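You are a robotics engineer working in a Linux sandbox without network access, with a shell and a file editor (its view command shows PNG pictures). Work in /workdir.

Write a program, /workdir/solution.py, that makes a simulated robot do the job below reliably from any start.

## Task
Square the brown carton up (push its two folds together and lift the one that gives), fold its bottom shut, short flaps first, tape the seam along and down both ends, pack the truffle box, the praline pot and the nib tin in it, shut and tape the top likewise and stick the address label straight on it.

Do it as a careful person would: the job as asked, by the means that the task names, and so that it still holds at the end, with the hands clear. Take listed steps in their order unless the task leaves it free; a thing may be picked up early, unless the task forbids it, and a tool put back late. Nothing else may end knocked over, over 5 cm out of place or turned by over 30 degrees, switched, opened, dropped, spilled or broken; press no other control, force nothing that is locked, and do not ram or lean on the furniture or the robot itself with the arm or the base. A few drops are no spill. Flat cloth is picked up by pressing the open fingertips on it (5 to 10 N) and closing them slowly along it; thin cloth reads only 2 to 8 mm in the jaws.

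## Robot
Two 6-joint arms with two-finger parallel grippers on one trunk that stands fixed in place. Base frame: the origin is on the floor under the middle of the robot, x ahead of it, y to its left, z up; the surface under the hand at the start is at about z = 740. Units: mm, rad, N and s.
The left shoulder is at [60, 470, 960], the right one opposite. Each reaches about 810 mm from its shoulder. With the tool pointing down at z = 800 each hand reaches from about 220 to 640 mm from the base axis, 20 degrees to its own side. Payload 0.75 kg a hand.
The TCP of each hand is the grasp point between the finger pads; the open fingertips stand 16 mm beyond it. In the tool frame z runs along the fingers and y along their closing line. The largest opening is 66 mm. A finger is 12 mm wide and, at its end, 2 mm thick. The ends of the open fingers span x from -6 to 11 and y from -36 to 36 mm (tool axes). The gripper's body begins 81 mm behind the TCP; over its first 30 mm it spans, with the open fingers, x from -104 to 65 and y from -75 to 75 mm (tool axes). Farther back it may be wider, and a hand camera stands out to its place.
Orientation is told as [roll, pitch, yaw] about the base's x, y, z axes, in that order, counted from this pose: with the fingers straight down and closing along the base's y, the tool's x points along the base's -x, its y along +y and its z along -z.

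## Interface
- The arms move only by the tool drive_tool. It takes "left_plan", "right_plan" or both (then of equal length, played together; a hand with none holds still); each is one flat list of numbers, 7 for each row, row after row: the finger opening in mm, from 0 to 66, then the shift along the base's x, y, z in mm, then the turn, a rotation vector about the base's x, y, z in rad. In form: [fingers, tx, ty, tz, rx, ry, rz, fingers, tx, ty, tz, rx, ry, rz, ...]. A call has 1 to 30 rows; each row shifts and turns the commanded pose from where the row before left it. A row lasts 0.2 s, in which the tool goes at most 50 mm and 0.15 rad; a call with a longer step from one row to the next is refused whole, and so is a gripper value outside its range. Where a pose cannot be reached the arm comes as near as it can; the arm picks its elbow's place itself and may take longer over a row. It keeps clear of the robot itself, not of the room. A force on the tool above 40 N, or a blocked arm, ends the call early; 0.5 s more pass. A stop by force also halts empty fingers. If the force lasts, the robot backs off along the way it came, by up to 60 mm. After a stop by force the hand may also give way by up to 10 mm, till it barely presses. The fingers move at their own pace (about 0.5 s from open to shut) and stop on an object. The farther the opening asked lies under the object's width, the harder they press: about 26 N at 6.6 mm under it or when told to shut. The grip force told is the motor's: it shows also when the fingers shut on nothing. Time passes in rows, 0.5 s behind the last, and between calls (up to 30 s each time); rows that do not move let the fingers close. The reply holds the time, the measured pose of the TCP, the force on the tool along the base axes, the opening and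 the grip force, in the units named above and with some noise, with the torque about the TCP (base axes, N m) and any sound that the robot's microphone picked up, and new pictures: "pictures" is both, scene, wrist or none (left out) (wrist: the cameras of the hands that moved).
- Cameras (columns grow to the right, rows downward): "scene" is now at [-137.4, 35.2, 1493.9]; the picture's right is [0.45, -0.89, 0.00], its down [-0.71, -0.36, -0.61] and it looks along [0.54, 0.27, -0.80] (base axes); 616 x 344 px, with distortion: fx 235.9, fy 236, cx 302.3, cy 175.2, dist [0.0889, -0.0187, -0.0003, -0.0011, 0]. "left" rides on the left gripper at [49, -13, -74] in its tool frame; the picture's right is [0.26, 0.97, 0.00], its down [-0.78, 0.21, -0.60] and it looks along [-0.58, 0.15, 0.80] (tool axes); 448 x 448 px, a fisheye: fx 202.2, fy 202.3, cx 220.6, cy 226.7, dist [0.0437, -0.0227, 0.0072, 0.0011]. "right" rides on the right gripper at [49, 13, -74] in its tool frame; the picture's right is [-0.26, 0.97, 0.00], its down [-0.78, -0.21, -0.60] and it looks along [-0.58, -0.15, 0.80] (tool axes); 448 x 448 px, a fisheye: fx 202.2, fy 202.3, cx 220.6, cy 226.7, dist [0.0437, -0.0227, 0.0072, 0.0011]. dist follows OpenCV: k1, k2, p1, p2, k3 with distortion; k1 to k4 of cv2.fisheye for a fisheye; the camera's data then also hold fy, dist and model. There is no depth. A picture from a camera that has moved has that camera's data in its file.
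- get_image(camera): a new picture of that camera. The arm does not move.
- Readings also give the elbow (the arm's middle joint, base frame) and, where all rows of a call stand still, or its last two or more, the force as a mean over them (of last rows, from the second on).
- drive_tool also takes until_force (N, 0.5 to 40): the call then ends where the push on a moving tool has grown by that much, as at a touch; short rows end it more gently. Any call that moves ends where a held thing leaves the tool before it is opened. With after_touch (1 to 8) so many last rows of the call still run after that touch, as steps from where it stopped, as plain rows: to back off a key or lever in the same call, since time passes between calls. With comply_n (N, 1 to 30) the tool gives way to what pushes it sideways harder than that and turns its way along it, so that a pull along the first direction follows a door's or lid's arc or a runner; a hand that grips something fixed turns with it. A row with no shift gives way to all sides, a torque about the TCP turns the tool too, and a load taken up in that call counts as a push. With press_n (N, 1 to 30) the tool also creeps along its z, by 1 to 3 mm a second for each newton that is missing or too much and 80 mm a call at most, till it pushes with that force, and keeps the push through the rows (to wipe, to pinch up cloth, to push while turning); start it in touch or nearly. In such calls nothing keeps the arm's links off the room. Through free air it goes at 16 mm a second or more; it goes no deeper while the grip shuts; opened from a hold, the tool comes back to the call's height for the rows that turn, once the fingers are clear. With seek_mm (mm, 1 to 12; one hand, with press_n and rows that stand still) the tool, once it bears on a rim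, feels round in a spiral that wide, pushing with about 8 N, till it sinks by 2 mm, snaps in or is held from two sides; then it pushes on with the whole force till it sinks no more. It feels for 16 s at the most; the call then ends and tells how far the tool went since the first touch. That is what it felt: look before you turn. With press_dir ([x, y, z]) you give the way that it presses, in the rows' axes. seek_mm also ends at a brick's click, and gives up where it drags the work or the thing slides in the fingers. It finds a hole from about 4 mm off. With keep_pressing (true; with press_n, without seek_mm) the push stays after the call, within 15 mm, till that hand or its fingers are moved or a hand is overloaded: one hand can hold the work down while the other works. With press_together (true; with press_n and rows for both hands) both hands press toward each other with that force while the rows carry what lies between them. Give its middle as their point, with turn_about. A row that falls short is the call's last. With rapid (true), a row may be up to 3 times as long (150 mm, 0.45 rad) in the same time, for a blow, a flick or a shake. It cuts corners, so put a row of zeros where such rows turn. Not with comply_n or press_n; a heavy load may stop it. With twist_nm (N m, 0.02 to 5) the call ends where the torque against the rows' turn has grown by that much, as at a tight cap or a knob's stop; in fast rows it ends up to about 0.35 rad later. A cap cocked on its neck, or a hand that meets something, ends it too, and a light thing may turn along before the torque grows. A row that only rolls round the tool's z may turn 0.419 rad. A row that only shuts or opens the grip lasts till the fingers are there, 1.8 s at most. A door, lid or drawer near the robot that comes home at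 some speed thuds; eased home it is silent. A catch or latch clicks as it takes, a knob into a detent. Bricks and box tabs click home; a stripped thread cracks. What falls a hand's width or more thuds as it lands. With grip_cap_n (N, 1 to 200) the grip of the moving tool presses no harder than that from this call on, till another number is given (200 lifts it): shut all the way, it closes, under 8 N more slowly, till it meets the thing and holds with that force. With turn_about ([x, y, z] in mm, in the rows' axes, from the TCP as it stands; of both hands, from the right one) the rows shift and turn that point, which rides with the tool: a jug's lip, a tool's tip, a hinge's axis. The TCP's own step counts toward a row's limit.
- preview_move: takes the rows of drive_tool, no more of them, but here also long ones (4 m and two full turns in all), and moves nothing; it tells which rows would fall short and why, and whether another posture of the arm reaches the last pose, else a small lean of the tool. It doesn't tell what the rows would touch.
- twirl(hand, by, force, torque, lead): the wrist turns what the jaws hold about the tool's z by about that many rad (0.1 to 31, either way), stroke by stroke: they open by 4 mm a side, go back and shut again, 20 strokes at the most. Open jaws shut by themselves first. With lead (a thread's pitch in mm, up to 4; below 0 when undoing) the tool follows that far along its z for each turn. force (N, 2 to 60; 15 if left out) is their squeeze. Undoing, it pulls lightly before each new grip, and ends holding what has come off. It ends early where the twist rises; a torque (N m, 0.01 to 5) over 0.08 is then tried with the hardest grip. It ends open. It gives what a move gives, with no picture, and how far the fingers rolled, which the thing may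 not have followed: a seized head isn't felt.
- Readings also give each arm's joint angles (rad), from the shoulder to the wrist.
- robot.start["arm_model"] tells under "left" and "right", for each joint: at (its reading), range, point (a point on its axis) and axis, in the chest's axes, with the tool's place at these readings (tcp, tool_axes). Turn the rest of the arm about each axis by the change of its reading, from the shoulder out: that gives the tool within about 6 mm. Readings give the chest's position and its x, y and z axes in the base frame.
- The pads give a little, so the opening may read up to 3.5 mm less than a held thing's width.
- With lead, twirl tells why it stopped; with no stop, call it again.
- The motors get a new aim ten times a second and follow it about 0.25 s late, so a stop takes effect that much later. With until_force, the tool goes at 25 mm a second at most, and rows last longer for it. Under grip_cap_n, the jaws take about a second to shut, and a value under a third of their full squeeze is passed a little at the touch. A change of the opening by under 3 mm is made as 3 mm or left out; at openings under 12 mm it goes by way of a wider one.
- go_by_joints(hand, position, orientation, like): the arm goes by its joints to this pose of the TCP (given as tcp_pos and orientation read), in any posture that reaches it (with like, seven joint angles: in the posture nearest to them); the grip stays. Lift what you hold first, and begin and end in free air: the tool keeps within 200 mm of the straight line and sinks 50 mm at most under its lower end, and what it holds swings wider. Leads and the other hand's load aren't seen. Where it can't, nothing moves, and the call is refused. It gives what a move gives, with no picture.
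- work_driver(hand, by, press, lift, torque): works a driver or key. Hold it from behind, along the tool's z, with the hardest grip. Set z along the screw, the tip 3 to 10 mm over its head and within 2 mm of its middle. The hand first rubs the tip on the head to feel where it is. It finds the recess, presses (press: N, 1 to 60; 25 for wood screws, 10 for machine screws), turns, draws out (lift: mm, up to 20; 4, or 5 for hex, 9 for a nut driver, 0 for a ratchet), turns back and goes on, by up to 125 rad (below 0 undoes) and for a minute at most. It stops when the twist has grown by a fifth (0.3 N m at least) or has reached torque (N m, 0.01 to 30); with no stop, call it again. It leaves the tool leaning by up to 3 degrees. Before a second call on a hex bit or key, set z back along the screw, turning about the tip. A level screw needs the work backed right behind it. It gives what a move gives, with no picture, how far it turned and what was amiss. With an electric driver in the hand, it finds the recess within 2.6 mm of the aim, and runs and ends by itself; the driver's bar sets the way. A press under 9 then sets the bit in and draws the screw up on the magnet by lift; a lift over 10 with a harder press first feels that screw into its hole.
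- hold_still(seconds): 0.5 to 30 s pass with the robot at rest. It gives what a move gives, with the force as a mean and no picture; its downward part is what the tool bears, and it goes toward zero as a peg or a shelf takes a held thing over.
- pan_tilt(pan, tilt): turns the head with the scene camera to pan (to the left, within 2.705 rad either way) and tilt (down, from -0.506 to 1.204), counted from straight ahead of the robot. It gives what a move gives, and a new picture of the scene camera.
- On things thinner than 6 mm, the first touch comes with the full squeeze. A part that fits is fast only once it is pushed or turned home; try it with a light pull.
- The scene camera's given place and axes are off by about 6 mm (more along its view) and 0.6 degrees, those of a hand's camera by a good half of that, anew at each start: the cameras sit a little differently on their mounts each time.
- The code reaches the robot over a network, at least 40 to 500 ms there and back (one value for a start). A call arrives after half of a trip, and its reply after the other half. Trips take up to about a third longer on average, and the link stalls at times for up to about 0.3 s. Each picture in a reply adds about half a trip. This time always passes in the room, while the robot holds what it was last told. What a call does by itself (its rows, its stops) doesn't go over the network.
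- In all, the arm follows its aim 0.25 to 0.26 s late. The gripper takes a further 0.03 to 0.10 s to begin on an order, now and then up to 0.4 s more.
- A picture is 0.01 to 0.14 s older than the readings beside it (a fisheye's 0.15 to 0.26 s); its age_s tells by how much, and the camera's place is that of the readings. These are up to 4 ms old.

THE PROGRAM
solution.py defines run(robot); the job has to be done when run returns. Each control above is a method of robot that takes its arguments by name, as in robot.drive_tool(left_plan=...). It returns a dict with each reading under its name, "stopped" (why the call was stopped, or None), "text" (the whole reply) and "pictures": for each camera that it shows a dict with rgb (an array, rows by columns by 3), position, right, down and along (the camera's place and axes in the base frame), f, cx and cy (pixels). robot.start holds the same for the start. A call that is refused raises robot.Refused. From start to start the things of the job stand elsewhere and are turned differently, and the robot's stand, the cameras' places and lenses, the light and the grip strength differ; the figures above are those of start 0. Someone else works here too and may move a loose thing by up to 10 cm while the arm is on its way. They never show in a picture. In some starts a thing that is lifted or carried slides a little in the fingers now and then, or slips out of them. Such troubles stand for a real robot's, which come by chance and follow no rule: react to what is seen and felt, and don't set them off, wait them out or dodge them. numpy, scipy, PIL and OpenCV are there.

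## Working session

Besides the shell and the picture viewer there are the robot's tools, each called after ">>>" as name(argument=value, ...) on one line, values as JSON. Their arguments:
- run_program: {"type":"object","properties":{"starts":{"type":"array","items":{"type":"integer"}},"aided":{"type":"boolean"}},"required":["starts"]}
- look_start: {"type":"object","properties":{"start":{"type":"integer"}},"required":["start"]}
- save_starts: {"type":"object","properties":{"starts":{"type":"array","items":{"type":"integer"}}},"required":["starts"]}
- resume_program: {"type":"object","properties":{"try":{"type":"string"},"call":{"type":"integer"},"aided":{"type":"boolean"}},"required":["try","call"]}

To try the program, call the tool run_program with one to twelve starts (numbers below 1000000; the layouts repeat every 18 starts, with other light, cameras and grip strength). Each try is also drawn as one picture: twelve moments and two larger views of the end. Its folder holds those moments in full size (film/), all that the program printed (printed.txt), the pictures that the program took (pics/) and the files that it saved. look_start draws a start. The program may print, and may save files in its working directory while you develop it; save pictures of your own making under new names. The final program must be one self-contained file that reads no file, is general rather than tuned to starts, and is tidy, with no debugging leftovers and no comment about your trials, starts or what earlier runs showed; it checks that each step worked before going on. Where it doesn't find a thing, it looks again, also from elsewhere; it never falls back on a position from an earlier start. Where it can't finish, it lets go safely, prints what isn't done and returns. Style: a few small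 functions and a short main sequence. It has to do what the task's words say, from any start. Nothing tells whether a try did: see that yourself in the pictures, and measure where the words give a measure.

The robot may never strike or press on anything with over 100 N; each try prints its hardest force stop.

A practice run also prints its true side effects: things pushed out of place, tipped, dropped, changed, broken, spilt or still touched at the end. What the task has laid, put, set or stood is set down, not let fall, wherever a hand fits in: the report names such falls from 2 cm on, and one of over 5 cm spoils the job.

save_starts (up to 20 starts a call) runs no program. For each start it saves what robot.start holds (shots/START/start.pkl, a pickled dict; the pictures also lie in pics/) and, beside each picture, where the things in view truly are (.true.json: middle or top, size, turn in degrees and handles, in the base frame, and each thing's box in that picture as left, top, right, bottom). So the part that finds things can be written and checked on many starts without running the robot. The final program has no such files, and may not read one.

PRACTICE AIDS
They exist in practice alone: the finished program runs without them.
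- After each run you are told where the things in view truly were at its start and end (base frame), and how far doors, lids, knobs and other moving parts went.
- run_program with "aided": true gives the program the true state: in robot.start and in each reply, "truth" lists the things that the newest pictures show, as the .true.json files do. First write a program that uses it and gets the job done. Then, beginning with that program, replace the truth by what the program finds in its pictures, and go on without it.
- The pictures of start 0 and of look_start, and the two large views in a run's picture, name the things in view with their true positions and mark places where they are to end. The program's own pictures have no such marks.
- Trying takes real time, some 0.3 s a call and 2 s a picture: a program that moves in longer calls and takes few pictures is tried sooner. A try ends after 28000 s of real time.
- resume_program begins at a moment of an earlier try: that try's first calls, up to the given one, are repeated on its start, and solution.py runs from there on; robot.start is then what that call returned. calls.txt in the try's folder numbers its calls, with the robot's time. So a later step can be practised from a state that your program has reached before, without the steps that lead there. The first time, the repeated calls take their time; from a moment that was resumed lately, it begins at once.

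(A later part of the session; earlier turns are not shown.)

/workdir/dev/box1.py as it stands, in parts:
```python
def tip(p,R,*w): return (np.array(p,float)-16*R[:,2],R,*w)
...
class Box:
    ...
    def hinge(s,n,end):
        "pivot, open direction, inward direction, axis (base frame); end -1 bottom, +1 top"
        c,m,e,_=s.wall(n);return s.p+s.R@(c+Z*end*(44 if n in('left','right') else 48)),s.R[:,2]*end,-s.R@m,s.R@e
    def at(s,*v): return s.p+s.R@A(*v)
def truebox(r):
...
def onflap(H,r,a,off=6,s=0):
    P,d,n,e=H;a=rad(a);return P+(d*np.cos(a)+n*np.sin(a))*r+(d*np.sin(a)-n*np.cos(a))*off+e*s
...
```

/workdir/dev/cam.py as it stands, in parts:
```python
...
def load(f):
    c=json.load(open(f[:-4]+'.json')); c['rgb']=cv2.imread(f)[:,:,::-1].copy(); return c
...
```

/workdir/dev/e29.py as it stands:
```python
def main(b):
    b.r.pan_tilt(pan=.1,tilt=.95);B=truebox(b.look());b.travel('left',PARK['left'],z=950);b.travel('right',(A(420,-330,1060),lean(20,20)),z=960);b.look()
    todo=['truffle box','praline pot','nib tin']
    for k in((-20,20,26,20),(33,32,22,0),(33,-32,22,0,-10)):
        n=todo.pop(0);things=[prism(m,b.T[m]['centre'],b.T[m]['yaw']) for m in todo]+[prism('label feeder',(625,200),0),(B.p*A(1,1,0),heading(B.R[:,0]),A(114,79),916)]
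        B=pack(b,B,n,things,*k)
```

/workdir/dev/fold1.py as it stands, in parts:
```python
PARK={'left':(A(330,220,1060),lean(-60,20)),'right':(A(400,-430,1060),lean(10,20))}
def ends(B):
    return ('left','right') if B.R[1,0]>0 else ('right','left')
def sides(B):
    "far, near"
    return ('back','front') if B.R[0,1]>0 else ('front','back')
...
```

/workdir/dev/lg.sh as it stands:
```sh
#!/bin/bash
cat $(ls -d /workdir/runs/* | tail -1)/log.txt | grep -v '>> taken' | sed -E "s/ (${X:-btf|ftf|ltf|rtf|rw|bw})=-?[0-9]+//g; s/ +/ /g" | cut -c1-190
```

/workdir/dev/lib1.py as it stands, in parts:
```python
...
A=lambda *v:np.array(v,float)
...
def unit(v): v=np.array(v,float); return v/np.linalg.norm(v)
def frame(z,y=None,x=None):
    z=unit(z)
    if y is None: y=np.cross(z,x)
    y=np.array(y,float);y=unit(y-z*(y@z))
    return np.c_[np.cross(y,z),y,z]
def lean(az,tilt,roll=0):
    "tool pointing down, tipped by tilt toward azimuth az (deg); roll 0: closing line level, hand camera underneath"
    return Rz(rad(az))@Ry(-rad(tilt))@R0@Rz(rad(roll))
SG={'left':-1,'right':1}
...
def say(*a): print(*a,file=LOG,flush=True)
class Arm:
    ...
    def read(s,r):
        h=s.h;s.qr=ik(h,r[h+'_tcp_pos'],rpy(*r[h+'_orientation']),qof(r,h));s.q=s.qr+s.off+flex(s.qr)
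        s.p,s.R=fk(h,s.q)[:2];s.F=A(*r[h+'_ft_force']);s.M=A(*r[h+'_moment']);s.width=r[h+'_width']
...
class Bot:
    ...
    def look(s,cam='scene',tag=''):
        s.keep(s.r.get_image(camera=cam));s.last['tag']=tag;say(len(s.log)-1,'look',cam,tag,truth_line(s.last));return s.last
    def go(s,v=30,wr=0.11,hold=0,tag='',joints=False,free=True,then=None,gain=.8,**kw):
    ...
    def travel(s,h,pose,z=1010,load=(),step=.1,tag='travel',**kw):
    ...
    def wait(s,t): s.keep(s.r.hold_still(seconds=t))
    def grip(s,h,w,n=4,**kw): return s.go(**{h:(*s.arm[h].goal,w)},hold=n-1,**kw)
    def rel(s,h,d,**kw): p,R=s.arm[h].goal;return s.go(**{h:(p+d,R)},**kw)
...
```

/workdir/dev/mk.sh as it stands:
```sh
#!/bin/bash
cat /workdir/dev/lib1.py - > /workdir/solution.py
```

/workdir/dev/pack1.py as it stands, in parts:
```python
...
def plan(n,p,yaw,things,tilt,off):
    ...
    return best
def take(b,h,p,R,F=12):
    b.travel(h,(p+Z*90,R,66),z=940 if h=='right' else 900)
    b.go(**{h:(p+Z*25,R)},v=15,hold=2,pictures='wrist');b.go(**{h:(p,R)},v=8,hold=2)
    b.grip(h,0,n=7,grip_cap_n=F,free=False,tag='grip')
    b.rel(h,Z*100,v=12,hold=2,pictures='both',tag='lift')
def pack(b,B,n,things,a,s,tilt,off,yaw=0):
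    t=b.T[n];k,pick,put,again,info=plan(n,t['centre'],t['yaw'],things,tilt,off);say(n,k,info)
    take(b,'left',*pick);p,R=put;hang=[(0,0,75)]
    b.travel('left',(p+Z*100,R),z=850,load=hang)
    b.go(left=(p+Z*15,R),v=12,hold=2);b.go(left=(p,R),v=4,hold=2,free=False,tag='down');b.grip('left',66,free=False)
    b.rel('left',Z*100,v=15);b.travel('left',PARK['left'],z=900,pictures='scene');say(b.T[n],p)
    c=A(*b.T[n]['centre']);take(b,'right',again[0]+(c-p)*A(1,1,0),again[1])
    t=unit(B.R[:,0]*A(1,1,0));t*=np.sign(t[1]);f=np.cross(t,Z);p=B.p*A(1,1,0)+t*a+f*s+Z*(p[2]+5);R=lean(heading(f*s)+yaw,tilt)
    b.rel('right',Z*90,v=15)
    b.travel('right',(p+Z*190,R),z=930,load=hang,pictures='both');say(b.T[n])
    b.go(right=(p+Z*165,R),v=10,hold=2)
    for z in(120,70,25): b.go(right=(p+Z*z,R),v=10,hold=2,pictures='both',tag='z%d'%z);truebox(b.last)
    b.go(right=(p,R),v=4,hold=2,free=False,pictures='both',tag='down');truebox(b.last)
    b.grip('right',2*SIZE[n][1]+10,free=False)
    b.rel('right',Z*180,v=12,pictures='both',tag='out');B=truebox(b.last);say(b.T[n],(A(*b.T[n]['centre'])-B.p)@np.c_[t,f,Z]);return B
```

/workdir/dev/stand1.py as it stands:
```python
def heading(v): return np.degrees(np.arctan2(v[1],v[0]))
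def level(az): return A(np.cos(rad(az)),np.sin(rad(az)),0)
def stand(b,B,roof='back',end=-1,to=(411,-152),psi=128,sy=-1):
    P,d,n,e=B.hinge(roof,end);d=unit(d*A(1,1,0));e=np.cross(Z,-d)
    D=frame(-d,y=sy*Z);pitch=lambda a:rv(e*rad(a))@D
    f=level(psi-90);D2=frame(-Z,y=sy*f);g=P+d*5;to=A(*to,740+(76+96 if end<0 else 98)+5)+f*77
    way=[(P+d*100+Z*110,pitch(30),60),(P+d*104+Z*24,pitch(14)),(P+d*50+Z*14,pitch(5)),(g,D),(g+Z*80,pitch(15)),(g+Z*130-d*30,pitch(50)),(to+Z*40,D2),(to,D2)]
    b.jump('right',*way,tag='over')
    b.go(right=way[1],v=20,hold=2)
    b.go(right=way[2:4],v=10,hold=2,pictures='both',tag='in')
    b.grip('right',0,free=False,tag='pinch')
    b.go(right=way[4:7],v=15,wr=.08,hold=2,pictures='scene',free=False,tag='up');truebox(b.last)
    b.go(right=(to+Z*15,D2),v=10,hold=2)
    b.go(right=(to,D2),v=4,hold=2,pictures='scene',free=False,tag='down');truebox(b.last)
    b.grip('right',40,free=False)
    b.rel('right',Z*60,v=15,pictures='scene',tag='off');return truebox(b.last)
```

```bash
cd /workdir
cat dev/box1.py dev/stand1.py dev/fold1.py dev/pack1.py dev/e29.py | dev/mk.sh; V=1 python3 dev/dry.py 051 21 | grep -v '^    box' | cut -c1-150 | tail -30
```

```text
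1 look scene  bbf=90 lbf=90 lw=90 rbf=90
4 travel t441  L [ 330  220 1060] e[ 0. -0. -0.] 0.0d F[ 2 -7 -5] w0.0 | 
6 travel t441  R [ 420 -330 1060] e[-0.  0. -0.] 0.0d F[ 3  1 -5] w49.7 | 
7 look scene  bbf=90 lbf=90 lw=90 rbf=90
truffle box -0.25842183069219793 (np.int64(310), np.int64(60), np.int64(80), 24, 3.0, np.int64(80), 22, 2)
9 travel t441  L [578  88 860] e[ 0.  0. -0.] 0.0d F[ 2 -7 -5] w0.0 | 
10  t441  L [578  88 795] e[ 0.  0. -0.] 0.0d F[ 2 -7 -5] w0.0 | bbf=90 lbf=90 lw=90 rbf=90
11  t441  L [578  88 770] e[ 0.  0. -0.] 0.0d F[ 2 -7 -5] w0.0 | 
12 grip t441  L [578  88 770] e[ 0.  0. -0.] 0.0d F[ 2 -7 -5] w0.0 | 
13 lift t441  L [578  88 870] e[ 0.  0. -0.] 0.0d F[ 2 -7 -5] w0.0 | bbf=90 lbf=90 lw=90 rbf=90
15 travel t441  L [310  60 870] e[ 0.  0. -0.] 0.0d F[ 2 -7 -5] w0.0 | 
16  t441  L [310  60 785] e[ 0.  0. -0.] 0.0d F[ 2 -7 -5] w0.0 | 
17 down t441  L [310  60 770] e[ 0.  0. -0.] 0.0d F[ 2 -7 -5] w0.0 | 
18  t441  L [310  60 770] e[ 0.  0. -0.] 0.0d F[ 2 -7 -5] w0.0 | 
19  t441  L [310  60 870] e[ 0.  0. -0.] 0.0d F[ 2 -7 -5] w0.0 | 
22 travel t441  L [ 330  220 1060] e[ 0. -0. -0.] 0.0d F[ 2 -7 -5] w0.0 | bbf=90 lbf=90 lw=90 rbf=90
{'name': 'truffle box', 'centre': [578.0, 88.0, 757.0], 'size': [130.0, 45.0, 34.0], 'yaw': 3.0, 'tilt': 0, 'foot_top_z': [740.0, 774.0]} [310.  60. 7Traceback (most recent call last):
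  File "/workdir/dev/dry.py", line 20, in <module>
    else: S.main(f.b)
          ~~~~~~^^^^^
  File "/workdir/solution.py", line 322, in main
    B=pack(b,B,n,things,*k)
  File "/workdir/solution.py", line 308, in pack
    c=A(*b.T[n]['centre']);take(b,'right',again[0]+(c-p)*A(1,1,0),again[1])
                           ~~~~^^^^^^^^^^^^^^^^^^^^^^^^^^^^^^^^^^^^^^^^^^^^
  File "/workdir/solution.py", line 298, in take
    b.travel(h,(p+Z*90,R,66),z=940 if h=='right' else 900)
    ~~~~~~~~^^^^^^^^^^^^^^^^^^^^^^^^^^^^^^^^^^^^^^^^^^^^^^
  File "/workdir/solution.py", line 168, in travel
    if margin(q1-a.off)<0: raise RuntimeError('limits %s %s %s'%(tag,h,q1))
                           ^^^^^^^^^^^^^^^^^^^^^^^^^^^^^^^^^^^^^^^^^^^^^^^^
RuntimeError: limits travel right [ 0.77  1.26  0.21  0.27  1.31 -0.65]
```

```bash
cd /workdir; python3 - <<'E'
s=open('/workdir/dev/pack1.py').read()
s=s.replace("c=A(*b.T[n]['centre']);take","c=p if DRY else A(*b.T[n]['centre']);take")
open('/workdir/dev/pack1.py','w').write(s)
E
cat dev/box1.py dev/stand1.py dev/fold1.py dev/pack1.py dev/e29.py | dev/mk.sh; Q=1 python3 dev/dry.py 051 21 | cut -c1-150 | awk 'NR%4==0 || /ok|REACH|Error/'
```

```text
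      q [ 0.68 -0.18  1.81  0.13  1.19 -0.4 ] [ 0.38 -0.14  1.76 -0.01  1.16  0.03]
      q [ 0.72  1.07  0.74 -0.34  1.04  0.91] [ 0.38 -0.14  1.76 -0.01  1.16  0.03]
      q [ 1.12  0.78  1.05 -0.24  1.65  2.54] [ 0.38 -0.14  1.76 -0.01  1.16  0.03]
      q [ 1.12  0.94  1.11 -0.24  1.45  2.59] [ 0.38 -0.14  1.76 -0.01  1.16  0.03]
      q [ 0.68 -0.18  1.81  0.13  1.19 -0.4 ] [ 0.38 -0.14  1.76 -0.01  1.16  0.03]
      q [ 0.68 -0.18  1.81  0.13  1.19 -0.4 ] [ 1.1   0.86  1.27  0.24  0.59 -0.47]
      q [ 0.68 -0.18  1.81  0.13  1.19 -0.4 ] [ 0.72  0.14  1.79 -0.06  0.76  0.13]
      q [ 0.68 -0.18  1.81  0.13  1.19 -0.4 ] [ 0.72  0.34  1.95 -0.11  0.4   0.18]
      q [ 0.68 -0.18  1.81  0.13  1.19 -0.4 ] [ 0.72  0.15  1.81 -0.06  0.73  0.13]
      q [ 0.69  0.61  1.59  0.25  0.86 -1.3 ] [ 0.72  0.15  1.81 -0.06  0.73  0.13]
      q [ 0.9   0.5   1.43  0.21  1.15 -1.27] [ 0.72  0.15  1.81 -0.06  0.73  0.13]
      q [ 0.9   0.5   1.43  0.21  1.15 -1.27] [ 0.72  0.15  1.81 -0.06  0.73  0.13]
      q [ 0.68 -0.18  1.81  0.13  1.19 -0.4 ] [ 1.19  0.77  1.02 -0.31  1.12  0.94]
      q [ 0.68 -0.18  1.81  0.13  1.19 -0.4 ] [ 1.19  0.76  1.   -0.31  1.14  0.93]
      q [ 0.68 -0.18  1.81  0.13  1.19 -0.4 ] [ 0.84  0.23  1.63 -0.1   0.91  0.26]
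      q [ 0.68 -0.18  1.81  0.13  1.19 -0.4 ] [ 0.84  0.5   1.83 -0.19  0.44  0.37]
      q [ 0.46  0.18  1.94 -0.17  1.17  2.37] [ 0.84  0.22  1.6  -0.1   0.95  0.26]
      q [ 0.46  0.17  1.92 -0.17  1.2   2.37] [ 0.84  0.22  1.6  -0.1   0.95  0.26]
      q [ 0.9   0.62  1.51  0.24  0.95 -1.33] [ 0.84  0.22  1.6  -0.1   0.95  0.26]
      q [ 0.68 -0.18  1.81  0.13  1.19 -0.4 ] [ 0.84  0.22  1.6  -0.1   0.95  0.26]
      q [ 0.68 -0.18  1.81  0.13  1.19 -0.4 ] [ 1.19  0.84  1.09 -0.34  0.98  0.99]
      q [ 0.68 -0.18  1.81  0.13  1.19 -0.4 ] [ 1.19  0.74  0.71 -0.28  1.43  0.84]
      q [ 0.68 -0.18  1.81  0.13  1.19 -0.4 ] [ 0.78  0.5   1.19  0.12  1.81 -2.81]
      q [ 0.68 -0.18  1.81  0.13  1.19 -0.4 ] [ 0.78  0.7   1.42  0.12  1.38 -2.86]
ok
```

>>> resume_program(try="051_start0", call=181, aided=true)

```text
start 0: the program ran to its end; ended at 499 s after 23 calls; force stops 0; side effects: none; picture: runs/052_start0/film.png
truly, at the start (base frame, mm): truffle box middle [578.0, 88.0, 757.0], turned 3.0 degrees; brown carton inside top [438.0, -55.0, 818.0], turned -90.0 degrees; praline pot middle [405.0, 134.0, 773.0], turned 6.0 degrees; nib tin middle [380.0, 346.0, 776.0], turned 5.0 degrees; address label middle [615.0, 200.0, 815.0], turned -90.0 degrees; brown carton left bottom flap middle [398.0, -20.0, 748.0], turned to 0.0 degrees (shut 90.0, open 0.0); brown carton front bottom flap middle [394.0, -55.0, 742.0], turned to 0.0 degrees (shut 90.0, open 0.0); brown carton back bottom flap middle [394.0, -205.0, 751.0], turned to 0.0 degrees (shut 90.0, open 0.0); brown carton left wall middle [480.0, -20.0, 748.0], turned to 2.0 degrees (shut 90.0, open 0.0); brown carton back wall middle [480.0, -205.0, 751.0], turned to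 178.0 degrees (shut 90.0, open 0.0); brown carton left top flap middle [562.0, -20.0, 748.0], turned to 0.0 degrees (shut 90.0, open 0.0); brown carton front top flap middle [566.0, -55.0, 742.0], turned to 0.0 degrees (shut 90.0, open 0.0)
truly, at the end (base frame, mm): brown carton middle [452.0, -117.0, 790.0], turned -54.0 degrees; truffle box middle [519.0, 77.0, 757.0], turned 4.0 degrees; brown carton inside top [390.0, -162.0, 748.0], turned -54.0 degrees; praline pot middle [405.0, 134.0, 773.0], turned 6.0 degrees; nib tin middle [380.0, 346.0, 776.0], turned 5.0 degrees; address label middle [615.0, 200.0, 815.0], turned -90.0 degrees; brown carton right top flap middle [455.0, -253.0, 872.0], turned to 0.0 degrees (shut 90.0, open 0.0); brown carton back top flap middle [328.0, -207.0, 876.0], turned to 0.8 degrees (shut 90.0, open 0.0); brown carton front top flap middle [451.0, -117.0, 876.0], turned to 0.4 degrees (shut 90.0, open 0.0); brown carton right wall middle [455.0, -253.0, 790.0], turned to 89.5 degrees (shut 90.0, open 0.0); brown carton back wall middle [328.0, -208.0, 790.0], turned to 90.5 degrees (shut 90.0, open 0.0); brown carton left top flap middle [324.0, -72.0, 872.0], turned to -0.0 degrees (shut 90.0, open 0.0); brown carton right bottom flap middle [433.0, -222.0, 746.0], turned to 89.9 degrees (shut 90.0, open 0.0); red tape gun middle [504.0, -457.0, 769.0], turned 9.0 degrees; brown carton back bottom flap middle [359.0, -185.0, 742.0], turned to 90.2 degrees (shut 90.0, open 0.0); brown carton front bottom flap middle [421.0, -139.0, 742.0], turned to 90.2 degrees (shut 90.0, open 0.0)
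truly, parts that move: brown carton left bottom flap turns from 90 (shut) to 0 (open) degrees: 0 at the start, 0 to 90 on the way, 89.9 at the end; brown carton front bottom flap turns from 90 (shut) to 0 (open) degrees: 0 at the start, 0 to 90.2 on the way, 90.2 at the end; brown carton back bottom flap turns from 90 (shut) to 0 (open) degrees: 0 at the start, 0 to 90.3 on the way, 90.2 at the end; brown carton left wall turns from 90 (shut) to 0 (open) degrees: 2 at the start, 2 to 89.5 on the way, 89.5 at the end; brown carton back wall turns from 90 (shut) to 0 (open) degrees: 178 at the start, 90.5 to 178 on the way, 90.5 at the end; brown carton left top flap turns from 90 (shut) to 0 (open) degrees: 0 at the start, 0 to 0 on the way, -0 at the end; brown carton front top flap turns from 90 (shut) to 0 (open) degrees: 0 at the start, 0 to 0.4 on the way, 0.4 at the end; brown carton right wall turns from 90 (shut) to 0 (open) degrees: 89.5 at the start, 89.5 to 89.5 on the way, 89.5 at the end
```

```bash
cd /workdir; X='bbf|fbf|lbf|lw|rbf' dev/lg.sh | grep -v ' travel ' | sed -E 's/np.int64//g; s/a \[.*th/th/' | tail -90
```

```text
1 look scene 
 box [ 390. -162. 790.] th 90 n11 e1.1
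7 look scene 
truffle box -0.25842183069219793 ((310), (60), (80), 24, 3.0, (80), 22, 2)
10 t469 L [577 87 795] e[-0.9 -0.9 -0. ] 0.5d F[ 2 -1 3] w66.0 |
11 t471 L [582 84 788] e[ 3.9 -3.7 17.8] 1.6d F[-9 8 17] w65.3 | 
12 grip t473 L [581 74 788] e[ 2.8 -13.7 17.8] 3.2d F[-6 5 18] w31.7 | 
13 lift t476 L [572 91 850] e[ -6.1 3. -20.4] 1.9d F[ 0 0 -4] w0.0 |
16 t484 L [311 58 786] e[ 1.4 -1.5 1.3] 0.4d F[ 1 -3 2] w0.0 | 
17 down t486 L [308 60 770] e[-1.5 -0.1 0.2] 0.2d F[ 1 -1 2] w0.0 | 
18 t488 L [308 60 770] e[-1.5 -0.2 -0.4] 0.2d F[ 0 -2 2] w65.8 | 
19 t490 L [309 60 868] e[-1. 0.2 -2.4] 0.7d F[ 2 -2 -4] w65.8 | 
{'name': 'truffle box', 'centre': [519.0, 77.0, 757.0], 'size': [130.0, 45.0, 34.0], 'yaw': 4.0, 'tilt': 0, 'foot_top_z': [740.0, 774.0]} [310. 60. 770.]
Traceback (most recent call last):
 File "solution.py", line 179, in run
 try: main(b)
 ~~~~^^^
 File "solution.py", line 322, in main
 B=pack(b,B,n,things,*k)
 File "solution.py", line 308, in pack
 c=p if DRY else A(*b.T[n]['centre']);take(b,'right',again[0]+(c-p)*A(1,1,0),again[1])
 ~~~~^^^^^^^^^^^^^^^^^^^^^^^^^^^^^^^^^^^^^^^^^^^^
 File "solution.py", line 298, in take
 b.travel(h,(p+Z*90,R,66),z=940 if h=='right' else 900)
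 ~~~~~~~~^^^^^^^^^^^^^^^^^^^^^^^^^^^^^^^^^^^^^^^^^^^^^^
 File "solution.py", line 168, in travel
 if margin(q1-a.off)<0: raise RuntimeError('limits %s %s %s'%(tag,h,q1))
 ^^^^^^^^^^^^^^^^^^^^^^^^^^^^^^^^^^^^^^^^^^^^^^^^
```

```bash
cd /workdir; python3 - <<'E'
import pickle
L=pickle.load(open('runs/052_start0/log.pkl','rb'))
for i,r in enumerate(L):
    for t in r.get('truth') or []:
        if t['name']=='truffle box': print(i,r['time_s'],t['centre'],t['yaw'],list(r.get('pictures') or {}))
E
S=400 N=3 C='[450,60,760]' python3 dev/show.py - scene,left 7 10 13
```

```text
0 441.4 [578.0, 88.0, 757.0] 3.0 ['scene']Traceback (most recent call last):
  File "<stdin>", line 5, in <module>
KeyError: 'time_s'
```

View /tmp/m.png

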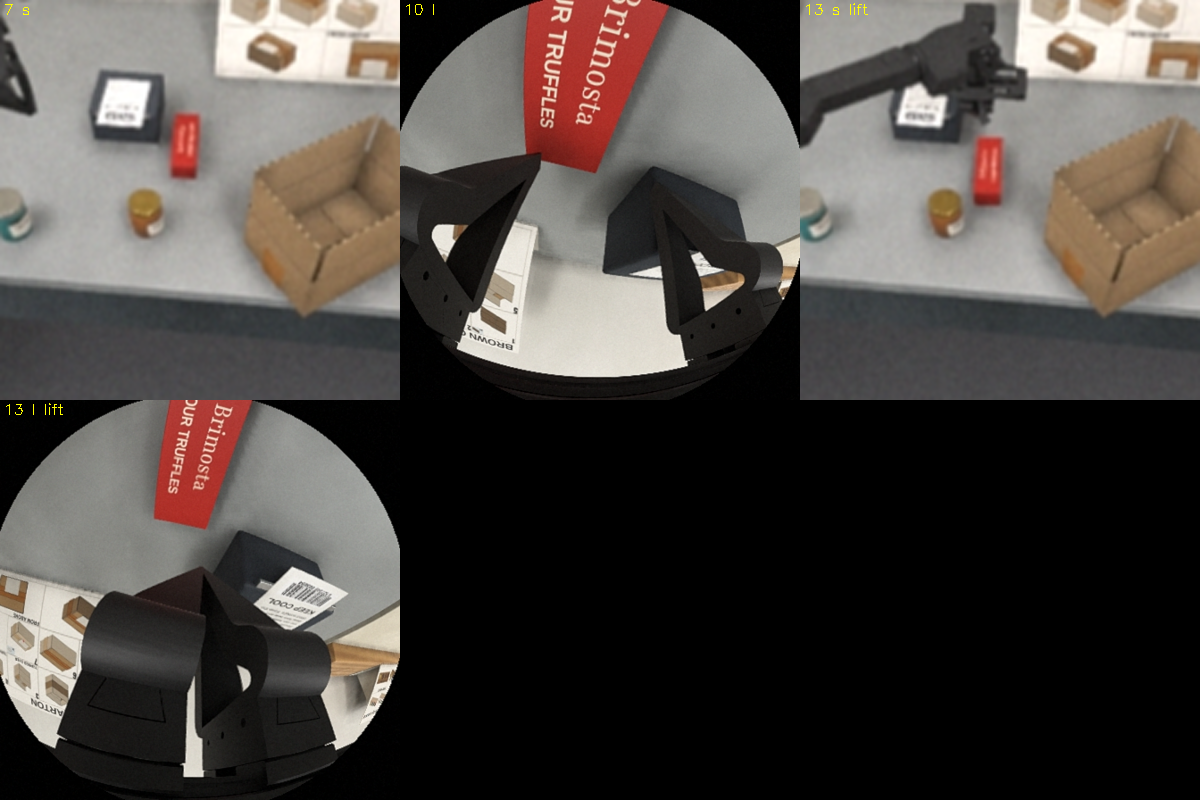

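```bash
cd /workdir
python3 - <<'E'
s=open('/workdir/dev/pack1.py').read()
s=s[:s.index('def take(')]+'''def take(b,h,n,p,R,F=12):
    c=A(*b.T[n]['centre'])
    b.travel(h,(p+Z*90,R,66),z=940 if h=='right' else 900)
    b.go(**{h:(p+Z*35,R)},v=15,hold=2,pictures='wrist');d=A(*b.T[n]['centre'])-c
    if np.linalg.norm(d)>5: say('moved',d);b.rel(h,Z*60);return False
    b.go(**{h:(p,R)},v=8,hold=2)
    b.grip(h,0,n=7,grip_cap_n=F,free=False,tag='grip')
    b.rel(h,Z*100,v=12,hold=2,pictures='both',tag='lift');return True
def pack(b,B,n,things,a,s,tilt,off,yaw=0):
    for i in range(3):
        t=b.T[n];k,pick,put,again,info=plan(n,t['centre'],t['yaw'],things,tilt,off);say(n,k,np.array(info))
        if take(b,'left',n,*pick): break
    p,R=put;hang=[(0,0,75)]
    b.travel('left',(p+Z*100,R),z=850,load=hang)
    b.go(left=(p+Z*15,R),v=12,hold=2);b.go(left=(p,R),v=4,hold=2,free=False,tag='down');b.grip('left',66,free=False)
    b.rel('left',Z*100,v=15);b.travel('left',PARK['left'],z=900,pictures='scene');say(b.T[n],p)
    for i in range(3):
        c=p if DRY else A(*b.T[n]['centre'])
        if take(b,'right',n,again[0]+(c-p)*A(1,1,0),again[1]): break
'''+s[s.index("    t=unit(B.R[:,0]"):]
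open('/workdir/dev/pack1.py','w').write(s)
E
cat dev/box1.py dev/stand1.py dev/fold1.py dev/pack1.py dev/e29.py | dev/mk.sh; python3 dev/dry.py 051 21
```

```text
ok
```

>>> resume_program(try="051_start0", call=181, aided=true)

```text
start 0: the program ran to its end; ended at 683 s after 105 calls; force stops 0; side effects: none; picture: runs/053_start0/film.png
truly, at the start (base frame, mm): truffle box middle [578.0, 88.0, 757.0], turned 3.0 degrees; brown carton inside top [438.0, -55.0, 818.0], turned -90.0 degrees; praline pot middle [405.0, 134.0, 773.0], turned 6.0 degrees; nib tin middle [380.0, 346.0, 776.0], turned 5.0 degrees; address label middle [615.0, 200.0, 815.0], turned -90.0 degrees; brown carton left bottom flap middle [398.0, -20.0, 748.0], turned to 0.0 degrees (shut 90.0, open 0.0); brown carton front bottom flap middle [394.0, -55.0, 742.0], turned to 0.0 degrees (shut 90.0, open 0.0); brown carton back bottom flap middle [394.0, -205.0, 751.0], turned to 0.0 degrees (shut 90.0, open 0.0); brown carton left wall middle [480.0, -20.0, 748.0], turned to 2.0 degrees (shut 90.0, open 0.0); brown carton back wall middle [480.0, -205.0, 751.0], turned to 178.0 degrees (shut 90.0, open 0.0); brown carton left top flap middle [562.0, -20.0, 748.0], turned to 0.0 degrees (shut 90.0, open 0.0); brown carton front top flap middle [566.0, -55.0, 742.0], turned to 0.0 degrees (shut 90.0, open 0.0)
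truly, at the end (base frame, mm): brown carton middle [451.0, -116.0, 790.0], turned -54.0 degrees; truffle box middle [400.0, -178.0, 763.0], turned 36.0 degrees; brown carton inside top [389.0, -161.0, 748.0], turned -54.0 degrees; praline pot middle [397.0, -118.0, 780.0], turned 10.0 degrees; nib tin middle [345.0, -155.0, 783.0], turned -32.0 degrees; address label middle [615.0, 200.0, 815.0], turned -90.0 degrees; brown carton back top flap middle [328.0, -207.0, 876.0], turned to 0.7 degrees (shut 90.0, open 0.0); brown carton left top flap middle [323.0, -70.0, 872.0], turned to -1.4 degrees (shut 90.0, open 0.0); brown carton front top flap middle [451.0, -116.0, 876.0], turned to 0.4 degrees (shut 90.0, open 0.0); brown carton right top flap middle [455.0, -252.0, 872.0], turned to 0.0 degrees (shut 90.0, open 0.0); brown carton back wall middle [328.0, -207.0, 790.0], turned to 90.5 degrees (shut 90.0, open 0.0); brown carton left wall middle [324.0, -71.0, 790.0], turned to 89.5 degrees (shut 90.0, open 0.0); brown carton left bottom flap middle [346.0, -102.0, 746.0], turned to 89.9 degrees (shut 90.0, open 0.0); brown carton back bottom flap middle [358.0, -185.0, 742.0], turned to 90.2 degrees (shut 90.0, open 0.0); brown carton right wall middle [455.0, -252.0, 790.0], turned to 89.5 degrees (shut 90.0, open 0.0); brown carton front bottom flap middle [420.0, -139.0, 742.0], turned to 90.2 degrees (shut 90.0, open 0.0)
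truly, parts that move: brown carton left bottom flap turns from 90 (shut) to 0 (open) degrees: 0 at the start, 0 to 89.9 on the way, 89.9 at the end; brown carton front bottom flap turns from 90 (shut) to 0 (open) degrees: 0 at the start, 0 to 90.2 on the way, 90.2 at the end; brown carton back bottom flap turns from 90 (shut) to 0 (open) degrees: 0 at the start, 0 to 90.2 on the way, 90.2 at the end; brown carton left wall turns from 90 (shut) to 0 (open) degrees: 2 at the start, 2 to 89.5 on the way, 89.5 at the end; brown carton back wall turns from 90 (shut) to 0 (open) degrees: 178 at the start, 90.5 to 178 on the way, 90.5 at the end; brown carton left top flap turns from 90 (shut) to 0 (open) degrees: 0 at the start, -1.4 to 0 on the way, -1.4 at the end; brown carton front top flap turns from 90 (shut) to 0 (open) degrees: 0 at the start, 0 to 0.4 on the way, 0.4 at the end; brown carton right top flap turns from 90 (shut) to 0 (open) degrees: 0 at the start, 0 to 0 on the way, 0 at the end
```

```bash
cd /workdir; X='bbf|fbf|lbf|lw|rbf' dev/lg.sh | grep -v ' travel ' | sed -E "s/a \[.*th/th/; s/'size.*'yaw'//; s/'foot_top_z'//; s/'name': //" | tail -100
```

```text
1 look scene 
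 box [ 390. -162. 790.] th 90 n11 e1.1
7 look scene 
truffle box -0.25842183069219793 [310. 60. 80. 24. 3. 80. 22. 2.]
10 t469 L [578 87 805] e[ 0.2 -1.4 0.2] 0.5d F[ 1 -1 2] w66.0 |
moved [-58. -20. 0.]
11 t470 L [576 89 858] e[-1.5 1.2 -6.9] 0.5d F[ 1 0 -4] w66.0 | 
truffle box 16.333449266137123 [310. 60. 100. 24. 3. 100. 18. 20.]
14 t475 L [520 67 806] e[ 0.3 -0.8 1.3] 0.2d F[ 2 -1 3] w66.0 |
15 t477 L [519 69 769] e[-0.6 0.7 -1. ] 0.3d F[1 0 2] w66.0 | 
16 grip t479 L [519 69 766] e[-0.8 1.3 -3.7] 0.4d F[-6 6 2] w43.7 | 
17 lift t481 L [519 70 863] e[-1.1 1.8 -7.1] 0.7d F[ 0 -1 -6] w43.7 |
20 t490 L [310 61 784] e[-0. 0.7 -1.2] 0.4d F[ 0 -2 2] w43.7 | 
21 down t492 L [309 62 768] e[-1.1 2.1 -1.6] 0.6d F[-3 4 2] w43.7 | 
22 t494 L [308 62 768] e[-1.6 2. -1.6] 0.5d F[-3 3 2] w65.8 | 
23 t496 L [310 61 868] e[-0.4 1.2 -2.3] 0.5d F[ 0 -1 -4] w65.8 | 
{'truffle box', 'centre': [302.0, 72.0, 757.0], : 100.0, 'tilt': 0, : [740.0, 774.0]} [310. 60. 770.]
29 t513 R [296 90 804] e[-2.6 -1.3 -1.3] 0.7d F[0 1 2] w65.8 |
30 t515 R [297 91 768] e[-2. -1.2 -2.2] 0.6d F[-1 -2 3] w65.8 | 
31 grip t517 R [298 91 767] e[-0.1 -0.9 -3. ] 0.5d F[-3 -5 3] w43.7 | 
32 lift t520 R [298 90 865] e[-0.1 -1.7 -4.5] 0.7d F[ 2 3 -5] w43.7 |
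33 t522 R [300 93 961] e[1.8 0.8 0.7] 0.1d F[ 0 0 -4] w43.7 | 
{'truffle box', 'centre': [401.0, -174.0, 960.0], : 36.0, 'tilt': 2, : [941.0, 979.0]}
36 t528 R [ 419 -167 943] e[1.2 0.3 2.5] 0.5d F[-1 1 2] w43.7 | 
37 z120 t530 R [ 418 -168 894] e[ 0.3 -0.6 -0.7] 0.3d F[1 1 2] w43.7 |
 box [ 390. -162. 790.] th 90 n11 e1.1
38 z70 t532 R [ 418 -168 845] e[ 0.3 -1.5 -0.1] 0.3d F[0 0 2] w43.7 |
 box [ 390. -162. 790.] th 90 n11 e1.1
39 z25 t534 R [ 417 -167 799] e[-0.2 -0.5 -1.5] 0.3d F[1 1 2] w43.7 |
 box [ 390. -162. 790.] th 90 n11 e1.1
40 down t537 R [ 417 -169 773] e[-0.9 -1.6 -2. ] 0.4d F[ 0 -1 2] w43.7 |
 box [ 390. -162. 790.] th 90 n11 e1.1
41 t538 R [ 418 -168 773] e[ 0.2 -1.3 -2. ] 0.2d F[1 1 3] w54.6 | 
42 out t542 R [ 418 -167 958] e[ 0.3 -0.5 3.1] 0.4d F[ 0 2 -5] w54.6 |
 box [ 390. -162. 790.] th 90 n11 e1.1
{'truffle box', 'centre': [400.0, -177.0, 763.0], : 36.0, 'tilt': 5, : [744.0, 782.0]} [-17.77 -0.22 -27. ]
praline pot 25.0 [ 335 60 20 12 -105 -120 27 60]
45 t548 L [405 132 832] e[ 0.4 -1.7 -0.2] 0.4d F[ 2 -1 3] w65.8 |
46 t550 L [405 133 796] e[-0.4 -0.5 -1. ] 0.2d F[1 0 3] w65.8 | 
47 grip t552 L [404 135 794] e[-1.2 0.6 -2.6] 0.2d F[0 1 5] w53.6 | 
48 lift t555 L [403 136 893] e[-2.3 2.1 -4.3] 0.8d F[ 1 0 -7] w53.6 |
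51 t560 L [335 59 813] e[-0.4 -0.5 1.1] 0.3d F[ 0 -1 2] w53.6 | 
52 down t562 L [335 60 797] e[-0.4 -0. 0.1] 0.2d F[0 0 2] w53.6 | 
53 t563 L [335 60 797] e[-0.1 0.4 -0.2] 0.1d F[-1 3 2] w66.0 | 
54 t565 L [335 61 898] e[-0.5 0.7 1.1] 0.2d F[ 0 -1 -5] w66.0 | 
{'praline pot', 'centre': [328.0, 60.0, 773.0], : -7.0, 'tilt': 0, : [740.0, 807.0]} [335. 60. 797.]
59 t576 R [326 60 829] e[-2.1 -0.5 -3. ] 0.6d F[-3 -9 0] w65.8 |
60 t578 R [327 62 798] e[-0.6 2. 1. ] 0.6d F[0 1 3] w65.8 | 
61 grip t580 R [328 61 796] e[ 0.4 0.6 -0.7] 0.2d F[0 2 5] w53.0 | 
62 lift t583 R [327 58 890] e[-0.7 -2.1 -6.9] 0.8d F[ 2 4 -6] w53.0 |
63 t585 R [329 60 990] e[0.8 0.3 3.4] 0.3d F[ -5 -12 -5] w53.0 | 
{'praline pot', 'centre': [397.0, -112.0, 973.0], : 9.0, 'tilt': 1, : [939.0, 1007.0]}
66 t591 R [ 398 -118 968] e[ 1.5 -0.6 1.1] 0.3d F[2 0 2] w53.0 | 
67 z120 t593 R [ 397 -119 923] e[ 0.7 -1.7 0.6] 0.3d F[0 0 0] w53.0 |
 box [ 390. -163. 790.] th 90 n11 e1.1
68 z70 t595 R [ 396 -117 870] e[ 0.1 0.2 -1.7] 0.2d F[0 0 1] w53.0 |
 box [ 390. -163. 790.] th 90 n11 e1.1
69 z25 t597 R [ 396 -116 827] e[-0.1 1. -0.1] 0.6d F[0 0 2] w53.0 |
 box [ 390. -163. 790.] th 90 n11 e1.1
70 down t599 R [ 395 -116 801] e[-1.8 0.8 -0.8] 0.5d F[0 0 3] w53.0 |
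 box [ 390. -162. 790.] th 90 n11 e1.4
71 t601 R [ 395 -116 801] e[-1.6 0.5 -1. ] 0.3d F[ 0 -1 2] w64.2 | 
72 out t604 R [ 396 -117 986] e[-0.7 0.1 3.6] 0.4d F[ 2 2 -4] w64.2 |
 box [ 390. -162. 790.] th 90 n11 e1.4
{'praline pot', 'centre': [396.0, -117.0, 780.0], : 9.0, 'tilt': 7, : [743.0, 818.0]} [ 32.3 31.31 -10. ]
nib tin 25.0 [ 335 60 20 12 105 -120 26 62]
75 t614 L [380 347 835] e[-0.3 0.5 -2.5] 0.3d F[1 0 2] w66.0 |
76 t616 L [380 347 802] e[-0.1 0.6 0.5] 0.3d F[ 1 -2 2] w66.0 | 
77 grip t618 L [380 347 800] e[-0.1 1.2 -1.5] 0.1d F[0 0 5] w53.0 | 
78 lift t621 L [380 347 903] e[-0.4 0.6 1.2] 0.3d F[-1 0 -7] w53.0 |
82 t633 L [335 59 818] e[ 0.2 -0.9 0.8] 0.5d F[ 2 -2 2] w53.0 | 
83 down t635 L [334 61 802] e[-1.5 0.6 -0.1] 0.3d F[0 0 2] w53.0 | 
84 t636 L [333 61 801] e[-1.5 0.9 -0.6] 0.4d F[1 0 2] w66.0 | 
85 t638 L [334 61 901] e[-0.6 1.2 -1.4] 0.5d F[ 0 -1 -4] w66.0 | 
{'nib tin', 'centre': [332.0, 70.0, 776.0], : 141.0, 'tilt': 0, : [740.0, 812.0]} [335. 60. 802.]
90 t649 R [332 71 837] e[-0.4 1.2 0.3] 0.4d F[0 0 3] w64.2 |
91 t651 R [331 71 801] e[-0.9 0.6 -0.5] 0.4d F[0 0 1] w64.2 | 
92 grip t653 R [332 69 799] e[-0.3 -0.6 -3.3] 0.4d F[-1 0 4] w53.3 | 
93 lift t656 R [331 70 897] e[-0.9 -0.1 -5.5] 0.9d F[ 2 3 -5] w53.3 |
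94 t658 R [332 70 995] e[-0.1 -0.1 3.5] 0.3d F[ -5 -12 -5] w53.3 | 
{'nib tin', 'centre': [344.0, -150.0, 977.0], : -33.0, 'tilt': 2, : [939.0, 1014.0]}
98 t669 R [ 345 -153 972] e[0.3 0.4 0.3] 0.2d F[0 1 1] w53.3 | 
99 z120 t671 R [ 344 -155 926] e[ 0.1 -1.3 -1.3] 0.2d F[1 0 2] w53.3 |
 box [ 390. -162. 790.] th 90 n11 e1.4
100 z70 t673 R [ 346 -155 877] e[ 2. -1. -0.1] 0.2d F[0 0 1] w53.3 |
 box [ 390. -162. 790.] th 90 n11 e1.4
101 z25 t675 R [ 344 -156 830] e[-0.3 -2. -1.8] 0.3d F[-1 -1 1] w53.3 |
 box [ 390. -162. 790.] th 90 n11 e1.4
102 down t678 R [ 344 -154 807] e[ 0.2 -0.4 0.4] 0.4d F[0 0 0] w53.3 |
 box [ 390. -161. 790.] th 90 n11 e1.3
103 t679 R [ 344 -154 807] e[-0. -0.4 0.1] 0.4d F[0 0 2] w66.0 | 
104 out t683 R [ 345 -152 988] e[0.7 1.7 1.3] 0.4d F[ 2 1 -4] w66.0 |
 box [ 390. -162. 790.] th 90 n11 e1.4
{'nib tin', 'centre': [345.0, -155.0, 783.0], : -32.0, 'tilt': 5, : [744.0, 822.0]} [ 31.4 -32.23 -7. ]
```

```bash
cd /workdir; tail -1 runs/053*/calls.txt
cat > dev/top1.py <<'E'
def closetop(b,B):
    end=1;H=dict(zip(SG,(B.hinge(n,end) for n in ends(B))));t=B.R[:,0]*np.sign(B.R[1,0])
    def f(h,r,a,off,t,w=60): return tip(onflap(H[h],r,a,off),lean(heading(H[h][2]),t,0),w)
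    both=lambda *k:{h:f(h,*k) for h in SG}
    b.grip('left',60,grip_cap_n=200);b.grip('right',60,grip_cap_n=200)
    for h in ('right','left'): b.travel(h,f(h,65,0,25,55),z=940)
    b.go(**both(58,0,15,55),v=15,hold=2)
    for a,r,k in ((10,58,55),(30,58,55),(50,55,55),(70,50,52),(92,45,50)):
        b.go(**both(r,a,7,k),v=6,hold=1,tag='s%d'%a,pictures='scene')
    b.wait(2);truebox(b.look())
    b.go(**{h:[f(h,50,a,10,55) for a in(70,50,30)] for h in SG},v=10)
    b.go(left=f('left',60,30,40,55,0),hold=2,pictures='scene');B=truebox(b.last)
    P,d,m,e=B.hinge(ends(B)[1],end);R=frame(-Z,y=m*np.sign(m[1]));at=lambda w,z,gap:tip(P+m*(w/2-2-gap)+Z*z,R,w)
    b.travel('right',at(58,60,10),z=920)
    b.go(right=at(58,0,10),v=6,hold=1)
    b.go(right=at(58,-27,10),v=5,hold=2,tag='down')
    b.go(right=at(50,-27,2),v=5,hold=2)
    for k in range(2): b.go(right=at(26,-27,0),v=4,hold=3,pictures='scene' if k else 'none',free=False,tag='w26')
    b.wait(4)
    b.go(right=at(54,-27,6),v=5,hold=2,free=False)
    b.go(right=at(54,90,6),v=12,hold=1,pictures='scene',tag='off');B=truebox(b.last)
    H['left']=B.hinge(ends(B)[0],end);G=dict(zip(SG,(B.hinge(n,end) for n in sides(B))))
    def g(h,r,a,off): return tip(onflap(G[h],r,a,off)+t*{'left':30,'right':-15}[h],lean(heading(G[h][2])+{'left':50,'right':40}[h],50,0),0)
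    def fold(h,angles):
        for a in angles:
            b.arm[h].push=-onflap((0*Z,*G[h][1:]),0,a,4*min(1,a/22))
            b.go(**{h:g(h,62-a/11,a,6)},v=5,hold=1,tag='l%d'%a,pictures='scene',gain=.4);truebox(b.last)
    b.travel('right',g('right',75,0,25),z=940);b.go(right=g('right',62,0,12),v=8,hold=2)
    b.go(left=f('left',40,50,10,50,0),v=8,hold=1)
    for a in(65,80,90): b.L.push=-onflap((0*Z,*H['left'][1:]),0,a,(a-50)/8);b.go(left=f('left',40,a,6,50,0),v=4,hold=2,gain=.4,pictures='scene',tag='hold')
    fold('right',range(8,41,8))
    b.L.push=0*Z;b.rel('left',Z*12+t*25,v=6,free=False);b.rel('left',Z*50+t*60,v=12,pictures='scene',tag='Loff',hold=1)
    fold('right',range(48,90,8));B=truebox(b.last);G['left']=B.hinge(sides(B)[0],end)
    b.travel('left',g('left',75,0,25),z=940);b.go(left=g('left',62,0,10),v=8,hold=2)
    fold('left',range(8,90,8))
    b.wait(6);truebox(b.look())
    for h in SG: b.arm[h].push=0*Z
    b.go(**{h:[g(h,58,a,10) for a in(70,50,35)] for h in SG},v=10,free=False)
    for h in SG: b.travel(h,PARK[h],z=950,pictures='scene')
    return truebox(b.last)
E
cat > dev/e30.py <<'E'
def main(b):
    b.r.pan_tilt(pan=-.2,tilt=.95);closetop(b,truebox(b.look()))
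E
cat dev/box1.py dev/stand1.py dev/fold1.py dev/top1.py dev/e30.py | dev/mk.sh; Q=1 python3 dev/dry.py 053 104 | awk 'NR%5==0 || /ok|REACH|Error/'
```

```text
286 682.8 s drive_tool
      q [ 1.21  0.4   1.85 -1.81  0.23  1.98] [ 0.11  0.73  1.26  0.8   1.72 -2.22]
      q [ 1.18  0.55  1.64 -1.54  0.2   1.68] [ 0.19  0.67  1.41  0.83  1.6  -2.23]
      q [ 1.19  0.44  1.76 -1.58  0.21  1.73] [ 0.18  0.69  1.39  0.83  1.6  -2.24]
      q [ 1.19  0.44  1.76 -1.58  0.21  1.73] [ 0.55  0.52  1.65  0.    0.98 -0.09]
      q [ 1.19  0.44  1.76 -1.58  0.21  1.73] [ 0.34 -0.14  2.5   1.34  0.72 -2.04]
      q [ 1.17  0.67  1.52 -1.08  0.2   1.22] [ 0.35 -0.06  2.47  1.41  0.7  -2.11]
      q [ 1.16  0.68  1.51 -1.13  0.19  1.27] [ 0.39  0.07  2.35  1.44  0.67 -2.12]
      q [ 1.21  0.34  1.88 -1.26  0.22  1.44] [ 0.4   0.16  2.3   1.5   0.66 -2.18]
      q [ 0.75  0.84  0.94  0.84  0.92 -1.27] [ 0.41  0.27  2.28  1.62  0.65 -2.32]
      q [ 0.82  0.84  1.01  0.86  0.83 -1.27] [ 0.41  0.27  2.28  1.62  0.65 -2.32]
      q [ 0.88  0.85  1.05  0.89  0.75 -1.29] [ 0.41  0.27  2.28  1.62  0.65 -2.32]
      q [ 0.84  0.84  1.03  0.87  0.8  -1.27] [ 0.39  0.07  2.36  1.44  0.67 -2.12]
ok
```

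>>> resume_program(try="053_start0", call=286, aided=true)

```text
start 0: the program ran to its end; ended at 795 s after 61 calls; force stops 0; side effects: order box front top is still touched; picture: runs/054_start0/film.png
truly, at the start (base frame, mm): truffle box middle [578.0, 88.0, 757.0], turned 3.0 degrees; brown carton inside top [438.0, -55.0, 818.0], turned -90.0 degrees; praline pot middle [405.0, 134.0, 773.0], turned 6.0 degrees; nib tin middle [380.0, 346.0, 776.0], turned 5.0 degrees; address label middle [615.0, 200.0, 815.0], turned -90.0 degrees; brown carton left bottom flap middle [398.0, -20.0, 748.0], turned to 0.0 degrees (shut 90.0, open 0.0); brown carton front bottom flap middle [394.0, -55.0, 742.0], turned to 0.0 degrees (shut 90.0, open 0.0); brown carton back bottom flap middle [394.0, -205.0, 751.0], turned to 0.0 degrees (shut 90.0, open 0.0); brown carton left wall middle [480.0, -20.0, 748.0], turned to 2.0 degrees (shut 90.0, open 0.0); brown carton back wall middle [480.0, -205.0, 751.0], turned to 178.0 degrees (shut 90.0, open 0.0); brown carton left top flap middle [562.0, -20.0, 748.0], turned to 0.0 degrees (shut 90.0, open 0.0); brown carton front top flap middle [566.0, -55.0, 742.0], turned to 0.0 degrees (shut 90.0, open 0.0)
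truly, at the end (base frame, mm): brown carton middle [487.0, -70.0, 790.0], turned -39.0 degrees; truffle box middle [455.0, -145.0, 763.0], turned 51.0 degrees; address label middle [615.0, 200.0, 815.0], turned -90.0 degrees; brown carton back top flap middle [391.0, -189.0, 876.0], turned to 1.4 degrees (shut 90.0, open 0.0); brown carton front top flap middle [486.0, -72.0, 876.0], turned to 3.8 degrees (shut 90.0, open 0.0); brown carton back wall middle [391.0, -189.0, 790.0], turned to 90.4 degrees (shut 90.0, open 0.0); brown carton left top flap middle [376.0, -78.0, 858.0], turned to 51.3 degrees (shut 90.0, open 0.0); brown carton back bottom flap middle [415.0, -160.0, 742.0], turned to 90.0 degrees (shut 90.0, open 0.0); brown carton right top flap middle [496.0, -177.0, 839.0], turned to 83.2 degrees (shut 90.0, open 0.0); brown carton left wall middle [352.0, -59.0, 790.0], turned to 89.6 degrees (shut 90.0, open 0.0); brown carton left bottom flap middle [382.0, -83.0, 745.0], turned to 89.7 degrees (shut 90.0, open 0.0); brown carton front bottom flap middle [463.0, -100.0, 742.0], turned to 90.0 degrees (shut 90.0, open 0.0); brown carton right bottom flap middle [496.0, -176.0, 745.0], turned to 89.7 degrees (shut 90.0, open 0.0); brown carton right wall middle [526.0, -201.0, 790.0], turned to 89.6 degrees (shut 90.0, open 0.0); red tape gun middle [504.0, -457.0, 769.0], turned 9.0 degrees; label feeder middle [641.0, 200.0, 777.0], turned -90.0 degrees
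truly, parts that move: brown carton left bottom flap turns from 90 (shut) to 0 (open) degrees: 0 at the start, 0 to 89.9 on the way, 89.7 at the end; brown carton front bottom flap turns from 90 (shut) to 0 (open) degrees: 0 at the start, 0 to 90.2 on the way, 90 at the end; brown carton back bottom flap turns from 90 (shut) to 0 (open) degrees: 0 at the start, 0 to 90.2 on the way, 90 at the end; brown carton left wall turns from 90 (shut) to 0 (open) degrees: 2 at the start, 2 to 89.6 on the way, 89.6 at the end; brown carton back wall turns from 90 (shut) to 0 (open) degrees: 178 at the start, 90.4 to 178 on the way, 90.4 at the end; brown carton left top flap turns from 90 (shut) to 0 (open) degrees: 0 at the start, -1.4 to 89.5 on the way, 51.3 at the end; brown carton front top flap turns from 90 (shut) to 0 (open) degrees: 0 at the start, 0 to 3.9 on the way, 3.8 at the end; brown carton right top flap turns from 90 (shut) to 0 (open) degrees: 0 at the start, 0 to 140.8 on the way, 83.2 at the end
```

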